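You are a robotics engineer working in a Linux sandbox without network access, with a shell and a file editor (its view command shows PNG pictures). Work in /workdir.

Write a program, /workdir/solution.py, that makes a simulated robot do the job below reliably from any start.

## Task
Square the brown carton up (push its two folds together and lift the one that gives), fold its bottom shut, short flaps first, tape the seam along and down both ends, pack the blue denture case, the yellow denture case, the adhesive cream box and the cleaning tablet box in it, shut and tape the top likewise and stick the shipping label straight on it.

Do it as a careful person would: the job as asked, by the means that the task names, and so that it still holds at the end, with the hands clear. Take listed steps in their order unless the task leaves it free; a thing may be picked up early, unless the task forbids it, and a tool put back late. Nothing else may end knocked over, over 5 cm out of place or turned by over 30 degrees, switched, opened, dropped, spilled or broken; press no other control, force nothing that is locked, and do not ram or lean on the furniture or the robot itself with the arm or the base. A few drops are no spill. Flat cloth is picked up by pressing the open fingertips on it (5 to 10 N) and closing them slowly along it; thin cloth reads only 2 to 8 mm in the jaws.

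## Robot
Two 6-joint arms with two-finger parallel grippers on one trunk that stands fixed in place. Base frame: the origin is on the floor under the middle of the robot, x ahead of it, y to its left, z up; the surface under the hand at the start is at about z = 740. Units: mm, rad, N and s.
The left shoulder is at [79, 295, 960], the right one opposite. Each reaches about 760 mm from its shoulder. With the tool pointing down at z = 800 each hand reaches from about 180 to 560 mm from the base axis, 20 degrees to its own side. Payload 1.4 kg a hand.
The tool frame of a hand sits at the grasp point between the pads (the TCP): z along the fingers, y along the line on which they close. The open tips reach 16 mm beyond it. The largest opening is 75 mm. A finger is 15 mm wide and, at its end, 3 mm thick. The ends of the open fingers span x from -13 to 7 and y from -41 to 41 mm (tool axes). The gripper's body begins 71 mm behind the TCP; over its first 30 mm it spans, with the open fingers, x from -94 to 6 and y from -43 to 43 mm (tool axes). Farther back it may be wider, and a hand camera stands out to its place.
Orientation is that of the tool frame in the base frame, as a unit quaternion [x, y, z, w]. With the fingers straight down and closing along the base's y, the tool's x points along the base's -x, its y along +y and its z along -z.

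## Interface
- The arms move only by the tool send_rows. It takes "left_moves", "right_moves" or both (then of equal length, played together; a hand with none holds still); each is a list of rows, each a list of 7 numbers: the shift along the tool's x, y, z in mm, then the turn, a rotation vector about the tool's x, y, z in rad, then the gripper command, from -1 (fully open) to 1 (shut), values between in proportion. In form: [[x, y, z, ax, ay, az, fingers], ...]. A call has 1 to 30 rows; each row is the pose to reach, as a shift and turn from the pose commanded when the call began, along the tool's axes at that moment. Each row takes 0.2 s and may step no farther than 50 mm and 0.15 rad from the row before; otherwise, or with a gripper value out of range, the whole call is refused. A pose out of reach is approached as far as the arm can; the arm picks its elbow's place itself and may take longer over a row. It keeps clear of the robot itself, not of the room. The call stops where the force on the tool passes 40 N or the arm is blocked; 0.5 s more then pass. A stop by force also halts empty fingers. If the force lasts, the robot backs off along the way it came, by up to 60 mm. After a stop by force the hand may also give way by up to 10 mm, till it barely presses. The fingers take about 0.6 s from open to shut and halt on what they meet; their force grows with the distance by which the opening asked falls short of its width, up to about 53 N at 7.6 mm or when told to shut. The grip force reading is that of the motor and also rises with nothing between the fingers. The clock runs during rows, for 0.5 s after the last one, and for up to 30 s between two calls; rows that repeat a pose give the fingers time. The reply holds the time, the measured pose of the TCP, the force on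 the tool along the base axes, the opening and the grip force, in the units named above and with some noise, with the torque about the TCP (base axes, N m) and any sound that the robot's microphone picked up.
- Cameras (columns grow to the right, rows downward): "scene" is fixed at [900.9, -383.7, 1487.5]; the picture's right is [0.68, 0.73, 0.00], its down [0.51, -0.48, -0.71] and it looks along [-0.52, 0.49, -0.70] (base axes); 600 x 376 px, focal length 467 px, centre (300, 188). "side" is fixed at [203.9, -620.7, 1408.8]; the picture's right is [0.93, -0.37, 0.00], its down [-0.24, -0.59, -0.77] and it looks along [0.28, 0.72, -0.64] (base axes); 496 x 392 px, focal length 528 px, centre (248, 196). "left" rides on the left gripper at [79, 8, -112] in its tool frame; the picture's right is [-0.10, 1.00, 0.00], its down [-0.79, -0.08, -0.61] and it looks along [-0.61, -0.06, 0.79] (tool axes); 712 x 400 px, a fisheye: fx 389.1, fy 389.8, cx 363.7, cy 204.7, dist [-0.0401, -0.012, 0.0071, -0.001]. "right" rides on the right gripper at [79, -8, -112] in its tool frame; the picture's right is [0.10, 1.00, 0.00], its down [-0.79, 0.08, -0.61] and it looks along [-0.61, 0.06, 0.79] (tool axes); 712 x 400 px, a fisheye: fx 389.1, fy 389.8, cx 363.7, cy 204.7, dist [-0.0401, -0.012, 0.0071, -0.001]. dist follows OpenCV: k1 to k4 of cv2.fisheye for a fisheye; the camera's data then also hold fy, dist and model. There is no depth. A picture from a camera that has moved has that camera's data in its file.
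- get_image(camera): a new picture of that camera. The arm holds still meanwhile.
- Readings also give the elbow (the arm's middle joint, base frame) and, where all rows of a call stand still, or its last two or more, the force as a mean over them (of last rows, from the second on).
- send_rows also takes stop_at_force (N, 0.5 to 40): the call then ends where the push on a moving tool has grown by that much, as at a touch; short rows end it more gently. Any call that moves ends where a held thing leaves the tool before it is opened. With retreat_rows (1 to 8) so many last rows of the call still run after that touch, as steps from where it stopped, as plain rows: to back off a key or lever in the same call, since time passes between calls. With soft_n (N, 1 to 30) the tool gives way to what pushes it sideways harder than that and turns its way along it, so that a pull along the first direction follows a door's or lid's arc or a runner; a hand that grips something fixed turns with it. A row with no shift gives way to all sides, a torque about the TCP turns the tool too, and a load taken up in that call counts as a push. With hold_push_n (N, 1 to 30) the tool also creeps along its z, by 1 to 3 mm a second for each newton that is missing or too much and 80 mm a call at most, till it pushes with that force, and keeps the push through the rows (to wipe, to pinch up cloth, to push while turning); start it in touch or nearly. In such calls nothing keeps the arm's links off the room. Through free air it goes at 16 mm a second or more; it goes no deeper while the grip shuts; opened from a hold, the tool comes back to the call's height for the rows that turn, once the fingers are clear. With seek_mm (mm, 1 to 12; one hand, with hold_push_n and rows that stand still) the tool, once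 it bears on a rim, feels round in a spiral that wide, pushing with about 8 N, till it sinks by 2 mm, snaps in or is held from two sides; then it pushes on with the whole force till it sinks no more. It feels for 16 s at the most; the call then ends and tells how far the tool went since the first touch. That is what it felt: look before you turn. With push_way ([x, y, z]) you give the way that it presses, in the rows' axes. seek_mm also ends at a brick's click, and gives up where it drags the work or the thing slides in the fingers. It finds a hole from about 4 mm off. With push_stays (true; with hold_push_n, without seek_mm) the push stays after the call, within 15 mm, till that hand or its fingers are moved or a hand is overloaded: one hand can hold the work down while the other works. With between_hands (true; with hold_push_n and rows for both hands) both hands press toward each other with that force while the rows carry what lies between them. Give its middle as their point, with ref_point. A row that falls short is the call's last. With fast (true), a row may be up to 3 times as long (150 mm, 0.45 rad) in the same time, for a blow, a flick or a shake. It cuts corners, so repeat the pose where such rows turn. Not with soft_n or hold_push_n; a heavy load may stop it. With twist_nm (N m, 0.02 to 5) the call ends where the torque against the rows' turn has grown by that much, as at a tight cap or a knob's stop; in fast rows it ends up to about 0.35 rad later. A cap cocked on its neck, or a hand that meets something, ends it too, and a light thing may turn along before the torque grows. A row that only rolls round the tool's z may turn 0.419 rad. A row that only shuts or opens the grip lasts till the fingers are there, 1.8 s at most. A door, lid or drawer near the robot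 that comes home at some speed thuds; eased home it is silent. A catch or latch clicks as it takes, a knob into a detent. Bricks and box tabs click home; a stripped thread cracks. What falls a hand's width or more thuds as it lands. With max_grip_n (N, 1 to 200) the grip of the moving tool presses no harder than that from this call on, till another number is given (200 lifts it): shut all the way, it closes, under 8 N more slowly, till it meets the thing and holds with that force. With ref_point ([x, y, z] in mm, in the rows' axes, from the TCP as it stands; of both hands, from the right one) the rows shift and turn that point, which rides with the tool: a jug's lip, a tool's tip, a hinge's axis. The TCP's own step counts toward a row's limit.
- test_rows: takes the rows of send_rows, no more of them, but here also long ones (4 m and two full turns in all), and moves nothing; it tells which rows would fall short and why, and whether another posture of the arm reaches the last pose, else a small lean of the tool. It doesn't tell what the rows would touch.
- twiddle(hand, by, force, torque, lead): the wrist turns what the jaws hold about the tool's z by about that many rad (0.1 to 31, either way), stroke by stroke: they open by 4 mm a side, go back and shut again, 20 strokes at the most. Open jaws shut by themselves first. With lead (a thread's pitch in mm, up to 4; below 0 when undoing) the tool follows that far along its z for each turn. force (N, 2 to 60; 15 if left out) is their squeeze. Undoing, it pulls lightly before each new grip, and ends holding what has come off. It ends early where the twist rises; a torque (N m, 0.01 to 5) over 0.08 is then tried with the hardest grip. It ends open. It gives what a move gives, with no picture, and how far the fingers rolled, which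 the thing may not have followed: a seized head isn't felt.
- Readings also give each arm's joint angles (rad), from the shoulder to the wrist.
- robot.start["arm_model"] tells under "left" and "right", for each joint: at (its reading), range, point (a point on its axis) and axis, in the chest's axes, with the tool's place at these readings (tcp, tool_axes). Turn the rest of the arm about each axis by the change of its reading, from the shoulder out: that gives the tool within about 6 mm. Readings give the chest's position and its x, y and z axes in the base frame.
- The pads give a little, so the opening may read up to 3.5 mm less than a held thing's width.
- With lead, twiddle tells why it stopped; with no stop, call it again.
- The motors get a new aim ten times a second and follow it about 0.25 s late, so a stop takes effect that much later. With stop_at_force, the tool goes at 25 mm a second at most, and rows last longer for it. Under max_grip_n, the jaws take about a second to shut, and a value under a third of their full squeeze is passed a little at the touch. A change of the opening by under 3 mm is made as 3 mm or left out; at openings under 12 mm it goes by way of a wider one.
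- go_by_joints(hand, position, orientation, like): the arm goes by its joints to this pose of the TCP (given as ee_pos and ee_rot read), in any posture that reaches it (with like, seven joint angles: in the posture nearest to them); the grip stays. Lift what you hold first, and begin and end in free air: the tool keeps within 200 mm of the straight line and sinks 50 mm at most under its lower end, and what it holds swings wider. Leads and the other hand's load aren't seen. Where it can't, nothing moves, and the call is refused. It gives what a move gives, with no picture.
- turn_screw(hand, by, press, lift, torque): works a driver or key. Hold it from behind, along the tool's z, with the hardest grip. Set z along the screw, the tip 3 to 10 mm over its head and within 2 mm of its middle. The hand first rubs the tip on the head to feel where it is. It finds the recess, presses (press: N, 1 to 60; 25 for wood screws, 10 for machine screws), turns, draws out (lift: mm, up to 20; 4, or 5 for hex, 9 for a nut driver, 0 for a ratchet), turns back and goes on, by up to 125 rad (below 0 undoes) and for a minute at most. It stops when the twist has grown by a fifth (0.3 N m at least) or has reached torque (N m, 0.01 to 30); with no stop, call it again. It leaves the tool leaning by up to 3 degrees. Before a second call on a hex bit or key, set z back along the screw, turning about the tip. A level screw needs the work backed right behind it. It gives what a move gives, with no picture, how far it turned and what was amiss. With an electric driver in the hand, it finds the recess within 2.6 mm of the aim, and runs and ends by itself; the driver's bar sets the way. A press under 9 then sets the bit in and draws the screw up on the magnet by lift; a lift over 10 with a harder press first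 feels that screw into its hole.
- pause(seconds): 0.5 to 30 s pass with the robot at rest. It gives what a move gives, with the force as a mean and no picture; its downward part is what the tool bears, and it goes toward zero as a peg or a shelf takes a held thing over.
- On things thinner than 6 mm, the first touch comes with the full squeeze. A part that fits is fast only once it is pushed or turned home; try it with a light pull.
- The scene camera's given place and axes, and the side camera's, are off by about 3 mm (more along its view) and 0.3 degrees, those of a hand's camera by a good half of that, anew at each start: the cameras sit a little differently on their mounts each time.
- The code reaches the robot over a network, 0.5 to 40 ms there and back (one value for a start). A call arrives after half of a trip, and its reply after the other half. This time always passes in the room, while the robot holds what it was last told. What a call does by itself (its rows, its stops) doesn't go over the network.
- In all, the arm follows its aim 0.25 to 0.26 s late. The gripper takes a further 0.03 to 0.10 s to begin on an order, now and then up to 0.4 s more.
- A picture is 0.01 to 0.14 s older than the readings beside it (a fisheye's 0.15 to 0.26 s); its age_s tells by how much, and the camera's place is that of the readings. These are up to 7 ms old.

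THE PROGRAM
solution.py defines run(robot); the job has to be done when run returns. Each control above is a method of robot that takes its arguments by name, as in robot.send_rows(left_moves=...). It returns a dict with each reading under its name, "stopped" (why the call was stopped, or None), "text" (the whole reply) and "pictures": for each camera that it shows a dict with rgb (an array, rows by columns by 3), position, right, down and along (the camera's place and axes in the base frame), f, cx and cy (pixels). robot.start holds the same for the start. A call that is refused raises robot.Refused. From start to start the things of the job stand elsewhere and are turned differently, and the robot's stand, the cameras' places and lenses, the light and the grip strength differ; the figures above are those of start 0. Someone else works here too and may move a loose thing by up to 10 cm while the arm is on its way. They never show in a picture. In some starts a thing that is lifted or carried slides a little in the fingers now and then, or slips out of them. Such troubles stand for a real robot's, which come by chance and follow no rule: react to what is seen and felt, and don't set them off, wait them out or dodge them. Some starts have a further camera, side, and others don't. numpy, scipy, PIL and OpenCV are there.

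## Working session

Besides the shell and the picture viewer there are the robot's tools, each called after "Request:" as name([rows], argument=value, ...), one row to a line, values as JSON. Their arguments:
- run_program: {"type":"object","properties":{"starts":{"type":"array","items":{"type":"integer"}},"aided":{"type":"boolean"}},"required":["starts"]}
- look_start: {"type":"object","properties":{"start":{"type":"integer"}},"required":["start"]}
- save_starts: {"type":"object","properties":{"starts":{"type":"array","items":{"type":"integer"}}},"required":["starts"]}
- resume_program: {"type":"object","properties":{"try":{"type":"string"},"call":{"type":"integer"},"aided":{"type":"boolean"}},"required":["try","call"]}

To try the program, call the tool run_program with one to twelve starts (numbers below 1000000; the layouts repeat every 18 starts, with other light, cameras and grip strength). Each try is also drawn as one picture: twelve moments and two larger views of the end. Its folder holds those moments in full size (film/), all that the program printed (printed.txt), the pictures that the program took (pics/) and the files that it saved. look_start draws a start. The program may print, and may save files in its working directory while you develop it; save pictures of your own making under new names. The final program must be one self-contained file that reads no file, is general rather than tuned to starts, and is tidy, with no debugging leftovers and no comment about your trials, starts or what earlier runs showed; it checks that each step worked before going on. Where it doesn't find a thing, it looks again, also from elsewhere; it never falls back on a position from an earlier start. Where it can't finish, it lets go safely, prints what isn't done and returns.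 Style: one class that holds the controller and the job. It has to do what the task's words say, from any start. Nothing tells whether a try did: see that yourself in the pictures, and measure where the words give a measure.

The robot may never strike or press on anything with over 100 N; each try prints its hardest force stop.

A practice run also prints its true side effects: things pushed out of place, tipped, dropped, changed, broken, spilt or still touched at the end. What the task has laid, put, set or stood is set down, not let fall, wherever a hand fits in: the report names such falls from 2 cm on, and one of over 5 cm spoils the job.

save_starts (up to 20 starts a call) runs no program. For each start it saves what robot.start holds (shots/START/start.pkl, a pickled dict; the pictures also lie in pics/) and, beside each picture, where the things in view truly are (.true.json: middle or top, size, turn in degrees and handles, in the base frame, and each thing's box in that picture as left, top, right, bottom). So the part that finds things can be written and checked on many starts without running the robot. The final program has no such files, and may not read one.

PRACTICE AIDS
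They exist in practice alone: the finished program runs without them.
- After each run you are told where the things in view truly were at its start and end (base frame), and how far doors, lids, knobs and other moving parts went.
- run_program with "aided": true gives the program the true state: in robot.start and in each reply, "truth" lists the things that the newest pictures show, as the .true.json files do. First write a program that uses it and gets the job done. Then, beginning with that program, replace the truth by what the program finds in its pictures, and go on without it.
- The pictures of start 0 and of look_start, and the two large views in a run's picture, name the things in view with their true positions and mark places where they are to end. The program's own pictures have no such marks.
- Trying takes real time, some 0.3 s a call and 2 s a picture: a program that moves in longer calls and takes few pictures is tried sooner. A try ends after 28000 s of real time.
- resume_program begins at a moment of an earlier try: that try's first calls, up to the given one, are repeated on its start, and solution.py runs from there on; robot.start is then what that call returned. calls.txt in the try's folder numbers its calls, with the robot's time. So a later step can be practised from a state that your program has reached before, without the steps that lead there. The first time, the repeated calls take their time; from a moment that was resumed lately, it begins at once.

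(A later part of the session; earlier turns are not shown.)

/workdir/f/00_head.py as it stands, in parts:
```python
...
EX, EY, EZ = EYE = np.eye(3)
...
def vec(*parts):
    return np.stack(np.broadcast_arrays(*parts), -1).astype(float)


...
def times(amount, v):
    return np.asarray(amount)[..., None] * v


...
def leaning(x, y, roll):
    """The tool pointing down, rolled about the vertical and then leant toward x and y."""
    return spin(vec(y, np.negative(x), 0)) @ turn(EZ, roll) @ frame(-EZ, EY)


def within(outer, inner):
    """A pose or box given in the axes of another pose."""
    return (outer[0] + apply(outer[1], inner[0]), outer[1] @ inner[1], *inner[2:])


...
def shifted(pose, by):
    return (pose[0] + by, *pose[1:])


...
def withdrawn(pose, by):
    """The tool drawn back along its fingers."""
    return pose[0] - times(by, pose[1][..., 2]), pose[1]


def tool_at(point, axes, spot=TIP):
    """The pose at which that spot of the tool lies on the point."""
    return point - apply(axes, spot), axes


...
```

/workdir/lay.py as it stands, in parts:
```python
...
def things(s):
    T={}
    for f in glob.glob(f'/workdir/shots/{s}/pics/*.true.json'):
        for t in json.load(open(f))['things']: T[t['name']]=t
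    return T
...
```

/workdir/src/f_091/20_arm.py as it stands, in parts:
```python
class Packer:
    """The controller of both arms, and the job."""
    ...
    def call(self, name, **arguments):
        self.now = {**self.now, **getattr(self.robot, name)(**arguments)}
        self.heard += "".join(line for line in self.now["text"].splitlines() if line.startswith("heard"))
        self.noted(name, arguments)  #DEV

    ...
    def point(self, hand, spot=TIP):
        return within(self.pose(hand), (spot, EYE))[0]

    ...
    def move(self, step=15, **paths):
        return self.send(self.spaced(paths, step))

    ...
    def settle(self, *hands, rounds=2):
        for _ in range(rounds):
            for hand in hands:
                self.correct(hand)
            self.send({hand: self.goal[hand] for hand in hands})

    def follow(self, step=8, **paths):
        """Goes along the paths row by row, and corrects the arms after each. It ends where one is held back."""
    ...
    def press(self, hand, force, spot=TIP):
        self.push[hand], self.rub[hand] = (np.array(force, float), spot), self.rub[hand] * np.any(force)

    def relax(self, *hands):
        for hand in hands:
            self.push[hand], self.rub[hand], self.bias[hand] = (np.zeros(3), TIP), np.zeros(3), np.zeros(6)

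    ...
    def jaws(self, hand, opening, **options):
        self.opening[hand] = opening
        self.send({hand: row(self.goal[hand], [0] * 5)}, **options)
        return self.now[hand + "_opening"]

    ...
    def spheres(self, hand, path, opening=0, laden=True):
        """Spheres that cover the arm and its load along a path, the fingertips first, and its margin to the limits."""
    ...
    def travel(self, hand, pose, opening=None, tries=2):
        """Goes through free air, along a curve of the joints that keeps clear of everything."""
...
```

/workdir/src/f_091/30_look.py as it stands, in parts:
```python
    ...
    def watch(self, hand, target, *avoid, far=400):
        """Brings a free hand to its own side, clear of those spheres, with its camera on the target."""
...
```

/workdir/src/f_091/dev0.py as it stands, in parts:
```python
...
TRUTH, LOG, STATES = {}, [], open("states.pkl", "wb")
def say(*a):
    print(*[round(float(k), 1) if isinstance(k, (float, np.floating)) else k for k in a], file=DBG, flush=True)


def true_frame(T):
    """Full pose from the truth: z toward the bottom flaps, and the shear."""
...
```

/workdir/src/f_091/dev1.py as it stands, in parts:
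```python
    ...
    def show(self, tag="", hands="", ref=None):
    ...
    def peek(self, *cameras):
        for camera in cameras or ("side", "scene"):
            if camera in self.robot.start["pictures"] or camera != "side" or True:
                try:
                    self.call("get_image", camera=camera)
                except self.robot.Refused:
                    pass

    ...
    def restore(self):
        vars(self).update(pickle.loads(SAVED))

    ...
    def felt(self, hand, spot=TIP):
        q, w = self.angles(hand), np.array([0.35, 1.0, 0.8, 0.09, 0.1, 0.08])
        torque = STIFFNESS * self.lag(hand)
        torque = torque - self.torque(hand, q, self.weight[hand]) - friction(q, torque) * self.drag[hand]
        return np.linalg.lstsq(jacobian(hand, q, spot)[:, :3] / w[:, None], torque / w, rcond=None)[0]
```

View /workdir/v/a.png

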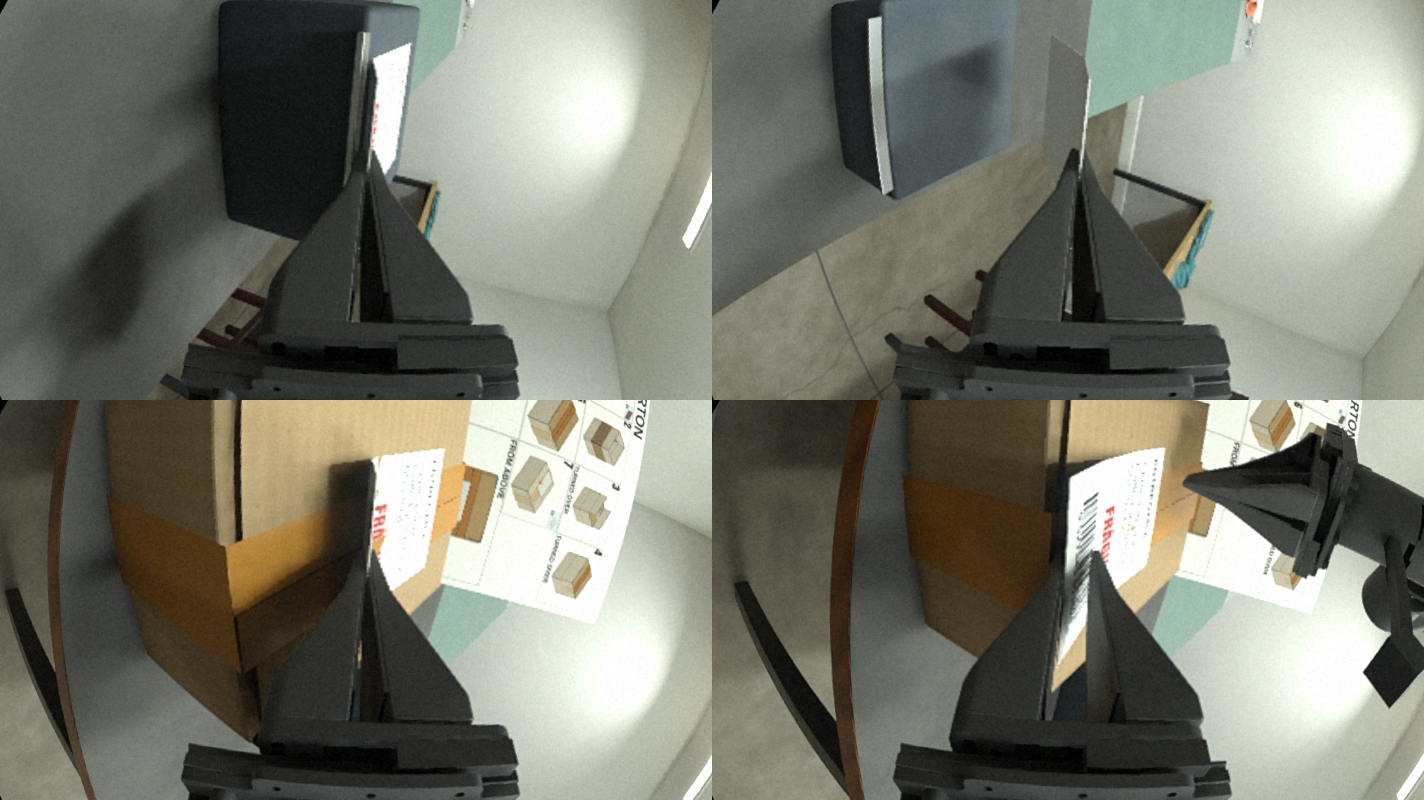

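```bash
cd /workdir && cat m.sh && cat > x2.py <<'E'


def run(robot):
    b = Packer.__new__(Packer); b.restore(); b.robot, b.now = robot, {**b.was, **robot.start}
    spot = within(b.at["carton"], (vec(0, 0, 50), EYE))
    b.things["label"] = b.things["label"][:1]
    def state(tag):
        b.peek("scene")
        t = TRUTH["shipping label"]; c = true_frame(TRUTH)[0]
        say(tag, "label", (vec(*t["centre"]) - spot[0]) @ spot[1], t["tilt"], t["foot_top_z"], "carton", (c[0] - spot[0]) @ spot[1], "tip", (b.point("right") - spot[0]) @ spot[1], "F", b.felt("right") @ spot[1])
    state("start"); say(TRUTH["shipping label"])
    home = b.goal["right"]
    def pull():
        for d in 6, 12:
            b.move(3, right=shifted(home, -d * spot[1][:, 0])); b.settle("right", rounds=1); state("   pull %d" % d)
        b.move(3, right=home); b.settle("right", rounds=1); state("   back")
    pull()
    for F in 6, 12, 20:
        pose = within(spot, tool_at(vec(30, 0, 0), leaning(0, 0, 20)))
        b.travel("left", shifted(pose, 20 * EZ), 0)
        b.move(5, left=shifted(pose, -EZ)); b.press("left", -F * EZ); b.settle("left", rounds=2); b.show("dab", "l", spot)
        b.relax("left"); b.move(left=shifted(pose, 20 * EZ))
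        state("pressed %d" % F); pull()
E
./m.sh x2.py 091_start122 1081
```

```text
#!/bin/bash
# dev build: m.sh exp.py [run call]   (with run and call, b.restore() takes up the controller's state of that moment)
cd /workdir; cat f/0*.py f/dev0.py f/1*.py f/2*.py f/dev1.py f/[3-8]*.py "$1" > solution.py 2>/dev/null
[ -n "$2" ] && python3 - "$2" "$3" >> solution.py <<'PY'
import pickle, sys, glob
f = open(glob.glob('runs/%s*/states.pkl' % sys.argv[1])[0], 'rb')
while True:
    n, state = pickle.load(f)
    if n == int(sys.argv[2]):
        print("\nSAVED =", repr(state)); break
PY
python3 -m py_compile solution.py
```

Request:
resume_program(try="091_start122", call=1081, aided=true)

```text
start 122: the program ran to its end; ended at 1689 s after 55 calls; force stops 0; side effects: pk label is still touched; picture: runs/092_start122/film.png
truly, at the start (base frame, mm): blue denture case middle [584.0, 205.0, 758.0], turned -77.0 degrees; brown carton inside top [361.0, 161.0, 813.0], turned -85.0 degrees; yellow denture case middle [605.0, 84.0, 758.0], turned -87.0 degrees; adhesive cream box middle [483.0, -221.0, 752.0], turned -49.0 degrees; cleaning tablet box middle [604.0, -17.0, 757.0], turned 80.0 degrees; shipping label middle [601.0, -204.0, 815.0], turned -84.0 degrees; brown carton left wall middle [401.0, 190.0, 748.0], turned to 2.0 degrees (shut 90.0, open 0.0); brown carton left bottom flap middle [322.0, 183.0, 748.0], turned to 0.0 degrees (shut 90.0, open 0.0); brown carton front bottom flap middle [320.0, 158.0, 742.0], turned to 0.0 degrees (shut 90.0, open 0.0); brown carton left top flap middle [481.0, 196.0, 748.0], turned to 0.0 degrees (shut 90.0, open 0.0); red tape gun middle [464.0, 373.0, 769.0], turned 8.0 degrees;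 brown carton front top flap middle [487.0, 171.0, 742.0], turned to 0.0 degrees (shut 90.0, open 0.0); brown carton back bottom flap middle [331.0, 18.0, 751.0], turned to 0.0 degrees (shut 90.0, open 0.0); brown carton right bottom flap middle [337.0, -6.0, 744.0], turned to -0.0 degrees (shut 90.0, open 0.0); brown carton right wall middle [417.0, 0.0, 744.0], turned to 2.0 degrees (shut 90.0, open 0.0); brown carton back wall middle [415.0, 25.0, 751.0], turned to 178.0 degrees (shut 90.0, open 0.0)
truly, at the end (base frame, mm): brown carton middle [387.0, 105.0, 790.0], turned 21.0 degrees; blue denture case middle [463.0, 85.0, 765.0], turned 106.0 degrees; brown carton inside top [413.0, 39.0, 748.0], turned 21.0 degrees; yellow denture case middle [406.0, 5.0, 765.0], turned 17.0 degrees; adhesive cream box middle [407.0, 32.0, 794.0], turned 108.0 degrees; cleaning tablet box middle [378.0, 75.0, 763.0], turned -158.0 degrees; shipping label middle [403.0, 40.0, 851.0], turned -69.0 degrees; brown carton left top flap middle [356.0, 16.0, 834.0], turned to 90.0 degrees (shut 90.0, open 0.0); brown carton front top flap middle [400.0, 72.0, 838.0], turned to 90.3 degrees (shut 90.0, open 0.0); brown carton right top flap middle [470.0, 61.0, 834.0], turned to 90.0 degrees (shut 90.0, open 0.0); brown carton back top flap middle [427.0, 5.0, 838.0], turned to 89.6 degrees (shut 90.0, open 0.0); brown carton left wall middle [323.0, 3.0, 790.0], turned to 89.6 degrees (shut 90.0, open 0.0); brown carton right wall middle [503.0, 74.0, 790.0], turned to 89.6 degrees (shut 90.0, open 0.0); brown carton left bottom flap middle [356.0, 16.0, 745.0], turned to 89.7 degrees (shut 90.0, open 0.0); brown carton back wall middle [440.0, -28.0, 790.0], turned to 90.4 degrees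 (shut 90.0, open 0.0); brown carton right bottom flap middle [470.0, 61.0, 745.0], turned to 89.7 degrees (shut 90.0, open 0.0)
truly, parts that move: brown carton left wall turns from 90 (shut) to 0 (open) degrees: 2 at the start, 2 to 135 on the way, 89.6 at the end; brown carton left bottom flap turns from 90 (shut) to 0 (open) degrees: 0 at the start, 0 to 124.4 on the way, 89.7 at the end; brown carton front bottom flap turns from 90 (shut) to 0 (open) degrees: 0 at the start, -41 to 90.3 on the way, 90 at the end; brown carton left top flap turns from 90 (shut) to 0 (open) degrees: 0 at the start, 0 to 127.6 on the way, 90 at the end; brown carton front top flap turns from 90 (shut) to 0 (open) degrees: 0 at the start, -40.8 to 90.3 on the way, 90.3 at the end; brown carton back bottom flap turns from 90 (shut) to 0 (open) degrees: 0 at the start, -40.5 to 90.2 on the way, 90 at the end; brown carton right bottom flap turns from 90 (shut) to 0 (open) degrees: -0 at the start, -0 to 125 on the way, 89.7 at the end; brown carton right wall turns from 90 (shut) to 0 (open) degrees: 2 at the start, 2 to 135 on the way, 89.6 at the end
```

```bash
cd /workdir; cat runs/092_start122/dbg.txt
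```

```text
start label [-2.5  3.2 10. ] 0 [840.0, 862.0] carton [  0.6   2.5 -51.4] tip [-39.8  -0.2  12.9] F [ 3.2  1.4 -2.3]
{'name': 'shipping label', 'centre': [404.0, 37.0, 851.0], 'size': [76.0, 114.0, 0.0], 'yaw': -69.0, 'tilt': 0, 'foot_top_z': [840.0, 862.0]}
   pull 6 label [-6.6  3.7 10. ] 0 [840.0, 862.0] carton [  0.6   2.5 -51.4] tip [-43.8   0.6  11.8] F [ 0.3  0.6 -1.5]
   pull 12 label [-14.2   3.6  10. ] 0 [840.0, 862.0] carton [ -0.    2.4 -51.4] tip [-51.7   0.5  12.3] F [ 0.3  0.7 -2. ]
   back label [-3.4  8.9 10. ] 0 [840.0, 862.0] carton [  4.8   3.7 -51.4] tip [-40.5   4.6  11.5] F [ 0.9 -0.1 -2.1]
1095 dab btf=89 Ftf=90 lbf=89 ltf=90 lw=89 rbf=89 rtf=90 [410.0, 40.0, 748.0] 22 t90 |l [31. -1.  0.] e [ 1. -1.  1.] 0 F [ 0.  0. -5.]
pressed 6 label [-3.4  8.9 10. ] 0 [840.0, 862.0] carton [  4.9   3.7 -51.1] tip [-40.4   5.1  11.9] F [ 0.8 -0.2 -2.2]
   pull 6 label [-8.1  5.4 10. ] 1 [840.0, 862.0] carton [  1.3   0.8 -51.1] tip [-44.    0.8  13. ] F [-2.4 -1.3 -0.6]
   pull 12 label [-13.3   3.2  10. ] 0 [840.0, 862.0] carton [ -3.8  -2.  -51.1] tip [-50.3   0.1  12.8] F [-0.8 -0.1 -2.8]
   back label [-3.3  6.7 10. ] 0 [840.0, 862.0] carton [  4.    0.6 -51.1] tip [-40.3   2.8  12.2] F [ 3.1  1.1 -5.6]
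1110 dab btf=89 Ftf=90 lbf=89 ltf=90 lw=89 rbf=89 rtf=90 [411.0, 37.0, 748.0] 21 t90 |l [30. -1.  0.] e [ 0. -1.  1.] 0 F [  0.   0. -10.]
pressed 12 label [-3.3  6.7 10. ] 0 [840.0, 862.0] carton [  4.9   0.9 -51.1] tip [-40.3   2.8  12.2] F [ 3.1  1.1 -5.6]
   pull 6 label [-6.2  4.7 10. ] 1 [840.0, 862.0] carton [  2.4  -0.1 -51.1] tip [-43.4   0.8  13. ] F [-2.5 -1.2 -1.9]
   pull 12 label [-12.8   1.9  10. ] 1 [840.0, 862.0] carton [ -2.5  -2.2 -51.1] tip [-49.9  -1.3  12.8] F [-3.1 -1.  -2.2]
   back label [-3.6  5.8 10. ] 0 [840.0, 862.0] carton [  5.    1.1 -51.1] tip [-41.    2.2  11.9] F [ 4.   1.5 -7.3]
1125 dab btf=89 Ftf=90 lbf=89 ltf=90 lw=89 rbf=89 rtf=90 [412.0, 38.0, 748.0] 21 t90 |l [31.  0. -1.] e [1. 0. 0.] 0 F [  0.   0. -18.]
pressed 20 label [-3.6  5.8 10. ] 0 [840.0, 862.0] carton [  5.2   1.1 -51.1] tip [-40.4   2.7  12.6] F [ 3.5  1.3 -6.9]
   pull 6 label [-7.2  5.  10. ] 0 [840.0, 862.0] carton [  2.1  -0.2 -51.1] tip [-44.   -0.1  12.5] F [-2.  -0.8 -3.6]
   pull 12 label [-13.7   2.3  10. ] 0 [840.0, 862.0] carton [ -2.9  -2.2 -51.1] tip [-50.8  -0.8  12.2] F [-1.2 -0.2 -5. ]
   back label [-2.3  6.3 10. ] 0 [840.0, 862.0] carton [  6.3   1.3 -51.1] tip [-39.5   2.5  12.2] F [ 3.8  1.5 -8.1]
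```

```bash
cd /workdir && cat > x2h.py <<'E'


def run(robot):
    b = Packer.__new__(Packer); b.restore(); b.robot, b.now = robot, {**b.was, **robot.start}
    spot = within(b.at["carton"], (vec(0, 0, 50), EYE))
    b.things["label"] = b.things["label"][:1]
    def state(tag):
        b.peek("scene")
        t = TRUTH["shipping label"]; c = true_frame(TRUTH)[0]
        say(b.calls, tag, "rel", (vec(*t["centre"]) - c[0]) @ spot[1], t["tilt"], t["foot_top_z"], "carton", (c[0] - spot[0]) @ spot[1], "tip", (b.point("right") - spot[0]) @ spot[1], "F", b.felt("right") @ spot[1])
    state("start")
    home = b.goal["right"]
    def pull(*ds):
        for d in ds:
            b.move(3, right=shifted(home, -d * spot[1][:, 0])); b.settle("right", rounds=1); state("   pull %d" % d)
    def dab(x, y, F, stay=False):
        pose = within(spot, tool_at(vec(x, y, 0), leaning(0, 0, 20)))
        b.travel("left", shifted(pose, 20 * EZ), 0)
        b.move(5, left=shifted(pose, -EZ)); b.press("left", -F * EZ); b.settle("left", rounds=1); b.show("dab", "l", spot)
        if not stay: b.relax("left"); b.move(left=shifted(pose, 20 * EZ))
E
cat x2h.py > x2.py; cat >> x2.py <<'E'
    b.dab(spot, 48, 24); state("dabbed")
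    pull(4, 8)
    b.jaws("right", 10); state("opened"); b.peek("right", "side")
    pull(12, 16, 20, 26, 32, 40, 50); b.peek("right", "side")
E
./m.sh x2.py 091_start122 1081
```

```text
(no output)
```

Request:
resume_program(try="091_start122", call=1081, aided=true)

```text
start 122: the program ran to its end; ended at 1686 s after 54 calls; force stops 0; side effects: pk label is still touched; picture: runs/093_start122/film.png
truly, at the start (base frame, mm): blue denture case middle [584.0, 205.0, 758.0], turned -77.0 degrees; brown carton inside top [361.0, 161.0, 813.0], turned -85.0 degrees; yellow denture case middle [605.0, 84.0, 758.0], turned -87.0 degrees; adhesive cream box middle [483.0, -221.0, 752.0], turned -49.0 degrees; cleaning tablet box middle [604.0, -17.0, 757.0], turned 80.0 degrees; shipping label middle [601.0, -204.0, 815.0], turned -84.0 degrees; brown carton left wall middle [401.0, 190.0, 748.0], turned to 2.0 degrees (shut 90.0, open 0.0); brown carton left bottom flap middle [322.0, 183.0, 748.0], turned to 0.0 degrees (shut 90.0, open 0.0); brown carton front bottom flap middle [320.0, 158.0, 742.0], turned to 0.0 degrees (shut 90.0, open 0.0); brown carton left top flap middle [481.0, 196.0, 748.0], turned to 0.0 degrees (shut 90.0, open 0.0); red tape gun middle [464.0, 373.0, 769.0], turned 8.0 degrees; brown carton front top flap middle [487.0, 171.0, 742.0], turned to 0.0 degrees (shut 90.0, open 0.0); brown carton back bottom flap middle [331.0, 18.0, 751.0], turned to 0.0 degrees (shut 90.0, open 0.0); brown carton right bottom flap middle [337.0, -6.0, 744.0], turned to -0.0 degrees (shut 90.0, open 0.0); brown carton right wall middle [417.0, 0.0, 744.0], turned to 2.0 degrees (shut 90.0, open 0.0); brown carton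 back wall middle [415.0, 25.0, 751.0], turned to 178.0 degrees (shut 90.0, open 0.0)
truly, at the end (base frame, mm): brown carton middle [379.0, 103.0, 790.0], turned 22.0 degrees; cleaning tablet box middle [368.0, 71.0, 764.0], turned -157.0 degrees; shipping label middle [352.0, 15.0, 844.0], turned -69.0 degrees; brown carton front top flap middle [392.0, 70.0, 838.0], turned to 90.2 degrees (shut 90.0, open 0.0); brown carton left top flap middle [350.0, 14.0, 834.0], turned to 89.9 degrees (shut 90.0, open 0.0); brown carton left wall middle [317.0, 0.0, 790.0], turned to 89.6 degrees (shut 90.0, open 0.0); brown carton back top flap middle [420.0, 4.0, 838.0], turned to 89.6 degrees (shut 90.0, open 0.0); brown carton back wall middle [434.0, -29.0, 790.0], turned to 90.4 degrees (shut 90.0, open 0.0); red tape gun middle [351.0, 326.0, 769.0], turned -48.0 degrees; label feeder middle [627.0, -201.0, 777.0], turned -84.0 degrees; carton leaflet middle [766.0, 204.0, 873.0], turned -83.0 degrees
truly, parts that move: brown carton left wall turns from 90 (shut) to 0 (open) degrees: 2 at the start, 2 to 89.6 on the way, 89.6 at the end; brown carton left bottom flap turns from 90 (shut) to 0 (open) degrees: 0 at the start, 0 to 0 on the way, 0 at the end; brown carton front bottom flap turns from 90 (shut) to 0 (open) degrees: 0 at the start, 0 to 90 on the way, 90 at the end; brown carton left top flap turns from 90 (shut) to 0 (open) degrees: 0 at the start, 0 to 90 on the way, 89.9 at the end; brown carton front top flap turns from 90 (shut) to 0 (open) degrees: 0 at the start, 0 to 90.3 on the way, 90.2 at the end; brown carton back bottom flap turns from 90 (shut) to 0 (open) degrees: 0 at the start, 0 to 0 on the way, 0 at the end; brown carton right bottom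 flap turns from 90 (shut) to 0 (open) degrees: -0 at the start, -0 to -0 on the way, -0 at the end; brown carton right wall turns from 90 (shut) to 0 (open) degrees: 2 at the start, 2 to 2 on the way, 2 at the end
```

```bash
cd /workdir; sed 's/btf.*t90//' runs/093_start122/dbg.txt
```

```text
1082 start rel [-3.2  0.4 61.5] 0 [840.0, 862.0] carton [  0.7   2.7 -51.5] tip [-39.8  -0.2  12.9] F [ 3.2  1.4 -2.3]
rub [ 0. -0. 20.] 25.0
1086 dab  |l [46. 19.  0.] e [-2.  0.  1.] 0 F [ 0.  0. -5.]
1091 dab  |l [ 49. -21.   1.] e [ 1. -2.  2.] 0 F [ 0.  0. -5.]
1095 dab  |l [ 22. -19.   1.] e [-2.  0.  2.] 0 F [ 1.  0. -5.]
1100 dab  |l [25. 17.  0.] e [ 1. -2.  1.] 1 F [ 0.  0. -5.]
1102 dabbed rel [-3.   0.4 61.5] 0 [840.0, 862.0] carton [  0.4   2.8 -51.5] tip [-39.4  -0.2  12.9] F [ 2.6  1.2 -2.1]
1105    pull 4 rel [-6.7  1.9 61.5] 0 [840.0, 862.0] carton [  0.4   2.8 -51.5] tip [-42.8   1.2  12.1] F [ 3.2  1.6 -3.5]
1108    pull 8 rel [-7.6  1.4 61.5] 0 [840.0, 862.0] carton [  0.1   2.7 -51.5] tip [-45.2   1.   12.6] F [-2.2 -0.5 -0.5]
1110 opened rel [-10.8   1.6  58.5] 7 [840.0, 855.0] carton [  0.1   2.7 -51.5] tip [-47.4  -0.1   9.2] F [-1.8 -0.4 -0.1]
1115    pull 12 rel [-15.2   1.2  57.5] 7 [840.0, 855.0] carton [  0.1   2.7 -51.5] tip [-52.9  -0.1   8.8] F [-0.3  0.2 -1.5]
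1118    pull 16 rel [-20.2   2.2  57.5] 7 [840.0, 854.0] carton [  0.1   2.7 -51.5] tip [-57.2   0.4   9.1] F [ 2.1  1.2 -3.9]
1121    pull 20 rel [-23.8   1.5  57.5] 7 [840.0, 855.0] carton [  0.1   2.7 -51.5] tip [-60.1  -0.4   8.7] F [-1.7 -0.2 -0.9]
1124    pull 26 rel [-29.1   1.5  57.5] 7 [840.0, 855.0] carton [  0.1   2.7 -51.5] tip [-66.4  -0.3   8.5] F [-3.  -0.9  0.7]
1127    pull 32 rel [-36.4   2.3  57.5] 7 [840.0, 855.0] carton [  0.1   2.7 -51.5] tip [-72.8   0.7   9.1] F [-2.2 -0.7  0.1]
1130    pull 40 rel [-45.3   1.6  57.5] 7 [840.0, 855.0] carton [  0.1   2.7 -51.5] tip [-81.2  -0.2   9.3] F [-0.5  0.1 -1.1]
1133    pull 50 rel [-58.7  -0.2  54.4] 0 [840.0, 847.0] carton [ -0.3   2.6 -51.4] tip [-98.3   0.8   1.8] F [ 5.9  2.5 -5.1]
```

```bash
cd /workdir && cat x2h.py > x2.py; cat >> x2.py <<'E'
    d = 0
    for x, y, F, wait in (35, 0, 3, 0), (35, 0, 6, 0), (35, 19, 10, 0), (35, 0, 6, 2), (35, 0, 10, 0), (35, 0, 16, 0):
        dab(x - d, y, F, True)
        if wait: b.call("pause", seconds=wait)
        b.relax("left"); b.move(left=shifted(b.goal["left"], 20 * EZ))
        d += 6; say(x, y, F, wait); pull(d)
E
./m.sh x2.py 091_start122 1081
```

```text
(no output)
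```

Request:
resume_program(try="091_start122", call=1081, aided=true)

```text
start 122: the program ran to its end; ended at 1690 s after 44 calls; force stops 0; side effects: pk label is still touched; picture: runs/094_start122/film.png
truly, at the start (base frame, mm): blue denture case middle [584.0, 205.0, 758.0], turned -77.0 degrees; brown carton inside top [361.0, 161.0, 813.0], turned -85.0 degrees; yellow denture case middle [605.0, 84.0, 758.0], turned -87.0 degrees; adhesive cream box middle [483.0, -221.0, 752.0], turned -49.0 degrees; cleaning tablet box middle [604.0, -17.0, 757.0], turned 80.0 degrees; shipping label middle [601.0, -204.0, 815.0], turned -84.0 degrees; brown carton left wall middle [401.0, 190.0, 748.0], turned to 2.0 degrees (shut 90.0, open 0.0); brown carton left bottom flap middle [322.0, 183.0, 748.0], turned to 0.0 degrees (shut 90.0, open 0.0); brown carton front bottom flap middle [320.0, 158.0, 742.0], turned to 0.0 degrees (shut 90.0, open 0.0); brown carton left top flap middle [481.0, 196.0, 748.0], turned to 0.0 degrees (shut 90.0, open 0.0); red tape gun middle [464.0, 373.0, 769.0], turned 8.0 degrees; brown carton front top flap middle [487.0, 171.0, 742.0], turned to 0.0 degrees (shut 90.0, open 0.0); brown carton back bottom flap middle [331.0, 18.0, 751.0], turned to 0.0 degrees (shut 90.0, open 0.0); brown carton right bottom flap middle [337.0, -6.0, 744.0], turned to -0.0 degrees (shut 90.0, open 0.0); brown carton right wall middle [417.0, 0.0, 744.0], turned to 2.0 degrees (shut 90.0, open 0.0); brown carton back wall middle [415.0, 25.0, 751.0], turned to 178.0 degrees (shut 90.0, open 0.0)
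truly, at the end (base frame, mm): brown carton middle [366.0, 97.0, 790.0], turned 22.0 degrees; cleaning tablet box middle [356.0, 65.0, 764.0], turned -157.0 degrees; shipping label middle [371.0, 24.0, 851.0], turned -69.0 degrees; brown carton left top flap middle [337.0, 8.0, 834.0], turned to 89.9 degrees (shut 90.0, open 0.0); brown carton front top flap middle [380.0, 64.0, 838.0], turned to 90.2 degrees (shut 90.0, open 0.0); brown carton back top flap middle [408.0, -3.0, 838.0], turned to 89.6 degrees (shut 90.0, open 0.0); brown carton left wall middle [304.0, -6.0, 790.0], turned to 89.6 degrees (shut 90.0, open 0.0); brown carton back wall middle [421.0, -36.0, 790.0], turned to 90.4 degrees (shut 90.0, open 0.0); red tape gun middle [351.0, 326.0, 769.0], turned -48.0 degrees; label feeder middle [627.0, -201.0, 777.0], turned -84.0 degrees; carton leaflet middle [766.0, 204.0, 873.0], turned -83.0 degrees
truly, parts that move: brown carton left wall turns from 90 (shut) to 0 (open) degrees: 2 at the start, 2 to 89.6 on the way, 89.6 at the end; brown carton left bottom flap turns from 90 (shut) to 0 (open) degrees: 0 at the start, 0 to 0 on the way, 0 at the end; brown carton front bottom flap turns from 90 (shut) to 0 (open) degrees: 0 at the start, 0 to 90 on the way, 90 at the end; brown carton left top flap turns from 90 (shut) to 0 (open) degrees: 0 at the start, 0 to 90 on the way, 89.9 at the end; brown carton front top flap turns from 90 (shut) to 0 (open) degrees: 0 at the start, 0 to 90.3 on the way, 90.2 at the end; brown carton back bottom flap turns from 90 (shut) to 0 (open) degrees: 0 at the start, 0 to 0 on the way, 0 at the end; brown carton right bottom flap turns from 90 (shut) to 0 (open) degrees: -0 at the start, -0 to -0 on the way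, -0 at the end; brown carton right wall turns from 90 (shut) to 0 (open) degrees: 2 at the start, 2 to 2 on the way, 2 at the end
```

```bash
cd /workdir; sed 's/btf.*t90//' runs/094_start122/dbg.txt
```

```text
1082 start rel [-3.2  0.4 61.5] 0 [840.0, 862.0] carton [  0.7   2.7 -51.5] tip [-39.8  -0.2  12.9] F [ 3.2  1.4 -2.3]
1085 dab  |l [35. -1.  1.] e [ 0. -1.  2.] 0 F [ 0.  0. -3.]
35 0 3 0
1089    pull 6 rel [-4.1  0.8 61.5] 0 [840.0, 862.0] carton [ -1.6   2.5 -51.5] tip [-42.9   0.1  11.9] F [-1.2  0.2 -0.6]
1092 dab  |l [31.  0.  1.] e [2. 0. 2.] 1 F [ 0.  0. -6.]
35 0 6 0
1096    pull 12 rel [-10.8   1.5  61.5] 0 [840.0, 862.0] carton [ -2.1   2.6 -51.5] tip [-50.1   0.9  12.8] F [-1.2  0.2 -1.1]
1099 dab  |l [22. 18.  0.] e [-1. -1.  1.] 0 F [ 0.  0. -9.]
35 19 10 0
1103    pull 18 rel [-13.    1.8  61.5] 0 [840.0, 862.0] carton [ -7.6   2.2 -51.5] tip [-57.3   0.6  13.2] F [-0.4  0.6 -2.1]
1106 dab  |l [18.  1.  1.] e [1. 1. 2.] 0 F [ 0.  0. -5.]
35 0 6 2
1111    pull 24 rel [-16.    2.4  61.5] 0 [840.0, 862.0] carton [-10.9   2.  -51.5] tip [-64.    0.9  12.6] F [ 0.5  0.7 -2.7]
1114 dab  |l [12.  0.  0.] e [1. 0. 1.] 1 F [ 0.  0. -9.]
35 0 10 0
1118    pull 30 rel [-16.1   2.1  61.5] 0 [840.0, 862.0] carton [-14.3   1.6 -51.5] tip [-66.7  -0.1  12.7] F [-6.4 -1.6  1.4]
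1121 dab  |l [7. 1. 0.] e [2. 1. 1.] 0 F [  0.   0. -15.]
35 0 16 0
1125    pull 36 rel [-23.5   2.3  61.5] 2 [840.0, 862.0] carton [-14.6   1.3 -51.5] tip [-74.8   0.2  12.5] F [-1.7  0.4 -3.1]
```

```bash
cd /workdir && cat x2h.py > x2.py; cat >> x2.py <<'E'
    dab(24, 19, 10, True)
    b.jaws("right", 10); state("opened")
    pull(5, 10, 16, 24, 32, 50); b.peek("right", "side")
    b.move(right=withdrawn(b.goal["right"], 60))
    b.relax("left"); b.move(left=shifted(b.goal["left"], 20 * EZ)); state("free")
    b.watch("right", spot[0], b.spheres("left", shifted(b.goal["left"], times(vec(0, -75), spot[1][:, 0]))))
    def drag():
        dab(60, 55, 12, True)
        pose = within(spot, tool_at(vec(-25, -25, 0), leaning(0, 15, 20)))
        b.travel("right", shifted(pose, 20 * EZ), 0)
        for F in 2, 6:
            b.move(5, right=shifted(pose, -EZ)); b.press("right", -F * EZ); b.settle("right", rounds=1); state("down %d" % F)
            b.follow(4, right=shifted(pose, -EZ - 10 * spot[1][:, 0])); state("dragged")
            b.relax("right"); b.move(right=shifted(pose, 20 * EZ))
        b.move(right=shifted(pose, vec(0, -120, 120)))
        b.relax("left"); b.move(left=shifted(b.goal["left"], 20 * EZ))
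    drag()
    for x in 36, 0, -36:
        dab(x, 0, 15)
    state("all pressed")
    drag()
E
./m.sh x2.py 091_start122 1081
```

```text
(no output)
```

Request:
resume_program(try="091_start122", call=1081, aided=true)

```text
start 122: the program ran to its end; ended at 1738 s after 87 calls; force stops 0; side effects: none; picture: runs/095_start122/film.png
truly, at the start (base frame, mm): blue denture case middle [584.0, 205.0, 758.0], turned -77.0 degrees; brown carton inside top [361.0, 161.0, 813.0], turned -85.0 degrees; yellow denture case middle [605.0, 84.0, 758.0], turned -87.0 degrees; adhesive cream box middle [483.0, -221.0, 752.0], turned -49.0 degrees; cleaning tablet box middle [604.0, -17.0, 757.0], turned 80.0 degrees; shipping label middle [601.0, -204.0, 815.0], turned -84.0 degrees; brown carton left wall middle [401.0, 190.0, 748.0], turned to 2.0 degrees (shut 90.0, open 0.0); brown carton left bottom flap middle [322.0, 183.0, 748.0], turned to 0.0 degrees (shut 90.0, open 0.0); brown carton front bottom flap middle [320.0, 158.0, 742.0], turned to 0.0 degrees (shut 90.0, open 0.0); brown carton left top flap middle [481.0, 196.0, 748.0], turned to 0.0 degrees (shut 90.0, open 0.0); red tape gun middle [464.0, 373.0, 769.0], turned 8.0 degrees; brown carton front top flap middle [487.0, 171.0, 742.0], turned to 0.0 degrees (shut 90.0, open 0.0); brown carton back bottom flap middle [331.0, 18.0, 751.0], turned to 0.0 degrees (shut 90.0, open 0.0); brown carton right bottom flap middle [337.0, -6.0, 744.0], turned to -0.0 degrees (shut 90.0, open 0.0); brown carton right wall middle [417.0, 0.0, 744.0], turned to 2.0 degrees (shut 90.0, open 0.0); brown carton back wall middle [415.0, 25.0, 751.0], turned to 178.0 degrees (shut 90.0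, open 0.0)
truly, at the end (base frame, mm): brown carton middle [380.0, 104.0, 790.0], turned 22.0 degrees; shipping label middle [400.0, 35.0, 840.0], turned -69.0 degrees; brown carton front top flap middle [393.0, 71.0, 838.0], turned to 90.2 degrees (shut 90.0, open 0.0); brown carton back top flap middle [421.0, 4.0, 838.0], turned to 89.7 degrees (shut 90.0, open 0.0); brown carton left top flap middle [351.0, 15.0, 834.0], turned to 89.9 degrees (shut 90.0, open 0.0); brown carton back wall middle [435.0, -29.0, 790.0], turned to 90.4 degrees (shut 90.0, open 0.0); brown carton left wall middle [318.0, 1.0, 790.0], turned to 89.6 degrees (shut 90.0, open 0.0); red tape gun middle [351.0, 326.0, 769.0], turned -48.0 degrees; label feeder middle [627.0, -201.0, 777.0], turned -84.0 degrees; carton leaflet middle [766.0, 204.0, 873.0], turned -83.0 degrees
truly, parts that move: brown carton left wall turns from 90 (shut) to 0 (open) degrees: 2 at the start, 2 to 89.6 on the way, 89.6 at the end; brown carton left bottom flap turns from 90 (shut) to 0 (open) degrees: 0 at the start, 0 to 0 on the way, 0 at the end; brown carton front bottom flap turns from 90 (shut) to 0 (open) degrees: 0 at the start, 0 to 90 on the way, 90 at the end; brown carton left top flap turns from 90 (shut) to 0 (open) degrees: 0 at the start, 0 to 90 on the way, 89.9 at the end; brown carton front top flap turns from 90 (shut) to 0 (open) degrees: 0 at the start, 0 to 90.3 on the way, 90.2 at the end; brown carton back bottom flap turns from 90 (shut) to 0 (open) degrees: 0 at the start, 0 to 0 on the way, 0 at the end; brown carton right bottom flap turns from 90 (shut) to 0 (open) degrees: -0 at the start, -0 to -0 on the way, -0 at the end; brown carton right wall turns from 90 (shut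) to 0 (open) degrees: 2 at the start, 2 to 2 on the way, 2 at the end
```

```bash
cd /workdir; sed 's/btf.*t90//' runs/095_start122/dbg.txt
```

```text
1082 start rel [-3.2  0.4 61.5] 0 [840.0, 862.0] carton [  0.7   2.7 -51.5] tip [-39.8  -0.2  12.9] F [ 3.2  1.4 -2.3]
1085 dab  |l [24. 19.  0.] e [0. 0. 1.] 0 F [ 0.  0. -9.]
1087 opened rel [-5.4  0.3 57.5] 0 [840.0, 855.0] carton [  0.7   2.7 -51.5] tip [-40.6  -0.7   8.1] F [ 2.6  1.3 -2.3]
1090    pull 5 rel [-5.4  0.3 56.5] 0 [840.0, 853.0] carton [  0.7   2.7 -51.5] tip [-43.6   0.8   9. ] F [-1.7 -0.5 -0.1]
1093    pull 10 rel [-5.4  0.3 56.5] 0 [840.0, 853.0] carton [  0.7   2.7 -51.5] tip [-50.9   0.9   8.6] F [-1.7 -0.6  0.2]
1096    pull 16 rel [-5.4  0.3 56.5] 0 [840.0, 852.0] carton [  0.7   2.7 -51.5] tip [-57.6   0.6   8.3] F [-0.6 -0.3 -0.6]
1099    pull 24 rel [-6.4  0.6 56.5] 0 [840.0, 852.0] carton [  0.7   2.7 -51.5] tip [-66.1  -0.4   9.1] F [ 2.5  1.1 -2.8]
1102    pull 32 rel [-5.4  0.3 56.5] 0 [840.0, 852.0] carton [  0.7   2.7 -51.5] tip [-72.8  -0.3   9.2] F [ 1.4  0.8 -2.2]
1105    pull 50 rel [-5.4  0.3 56.5] 0 [840.0, 852.0] carton [  0.7   2.7 -51.5] tip [-96.   -0.7   4.3] F [ 5.8  2.2 -5.2]
1110 free rel [-6.4  0.6 50.5] 0 [840.0, 841.0] carton [  0.7   2.7 -51.5] tip [-140.5   -7.1   38.7] F [-1.4 -0.7  0.6]
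1114 dab  |l [62. 58. -1.] e [2. 3. 0.] 1 F [ -1.   0. -11.]
1118 down 2 rel [-6.4  0.6 50.5] 1 [840.0, 841.0] carton [  0.7   2.7 -51.5] tip [-25.5 -26.3   2.3] F [ 0.3  0.3 -2.5]
1122 dragged rel [-6.4  0.6 50.5] 1 [840.0, 841.0] carton [  0.7   2.7 -51.5] tip [-26.8 -26.    3.1] F [-1.6  0.6 -3.2]
1126 down 6 rel [-6.4  0.6 50.5] 1 [840.0, 841.0] carton [  0.7   2.7 -51.5] tip [-25.1 -25.5   2.9] F [ 0.2  0.6 -7. ]
1130 dragged rel [-7.3  1.  55.5] 1 [840.0, 851.0] carton [  0.7   2.7 -51.5] tip [-25.6 -26.    2.4] F [-1.6  0.8 -8.3]
1136 dab  |l [38.  1.  0.] e [2. 1. 1.] 1 F [  0.   0. -14.]
1140 dab  |l [2. 2. 0.] e [2. 2. 1.] 1 F [  0.   0. -14.]
1144 dab  |l [-35.   0.  -1.] e [1. 0. 0.] 1 F [  0.   0. -14.]
1146 all pressed rel [-6.4  0.6 50.5] 2 [840.0, 841.0] carton [  0.7   2.7 -51.5] tip [ -69.  -135.3  115.5] F [-0.1 -0.   0.1]
1149 dab  |l [60. 56. -1.] e [0. 1. 0.] 0 F [  0.   0. -11.]
1153 down 2 rel [-6.4  0.6 50.5] 1 [840.0, 841.0] carton [  0.7   2.7 -51.5] tip [-23.4 -24.9   3.3] F [ 0.   0.1 -2.8]
1157 dragged rel [-7.7  0.1 50.5] 0 [840.0, 841.0] carton [  0.7   2.7 -51.5] tip [-27.4 -26.3   3.1] F [-1.9  0.5 -3.7]
1161 down 6 rel [-7.7  0.1 50.5] 1 [840.0, 841.0] carton [  0.7   2.7 -51.5] tip [-24.  -27.6   2.6] F [-0.1  0.5 -6.7]
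1165 dragged rel [-7.7  0.1 51.5] 1 [840.0, 842.0] carton [  0.7   2.7 -51.5] tip [-25.2 -26.1   3.3] F [-1.9  0.2 -6.8]
```

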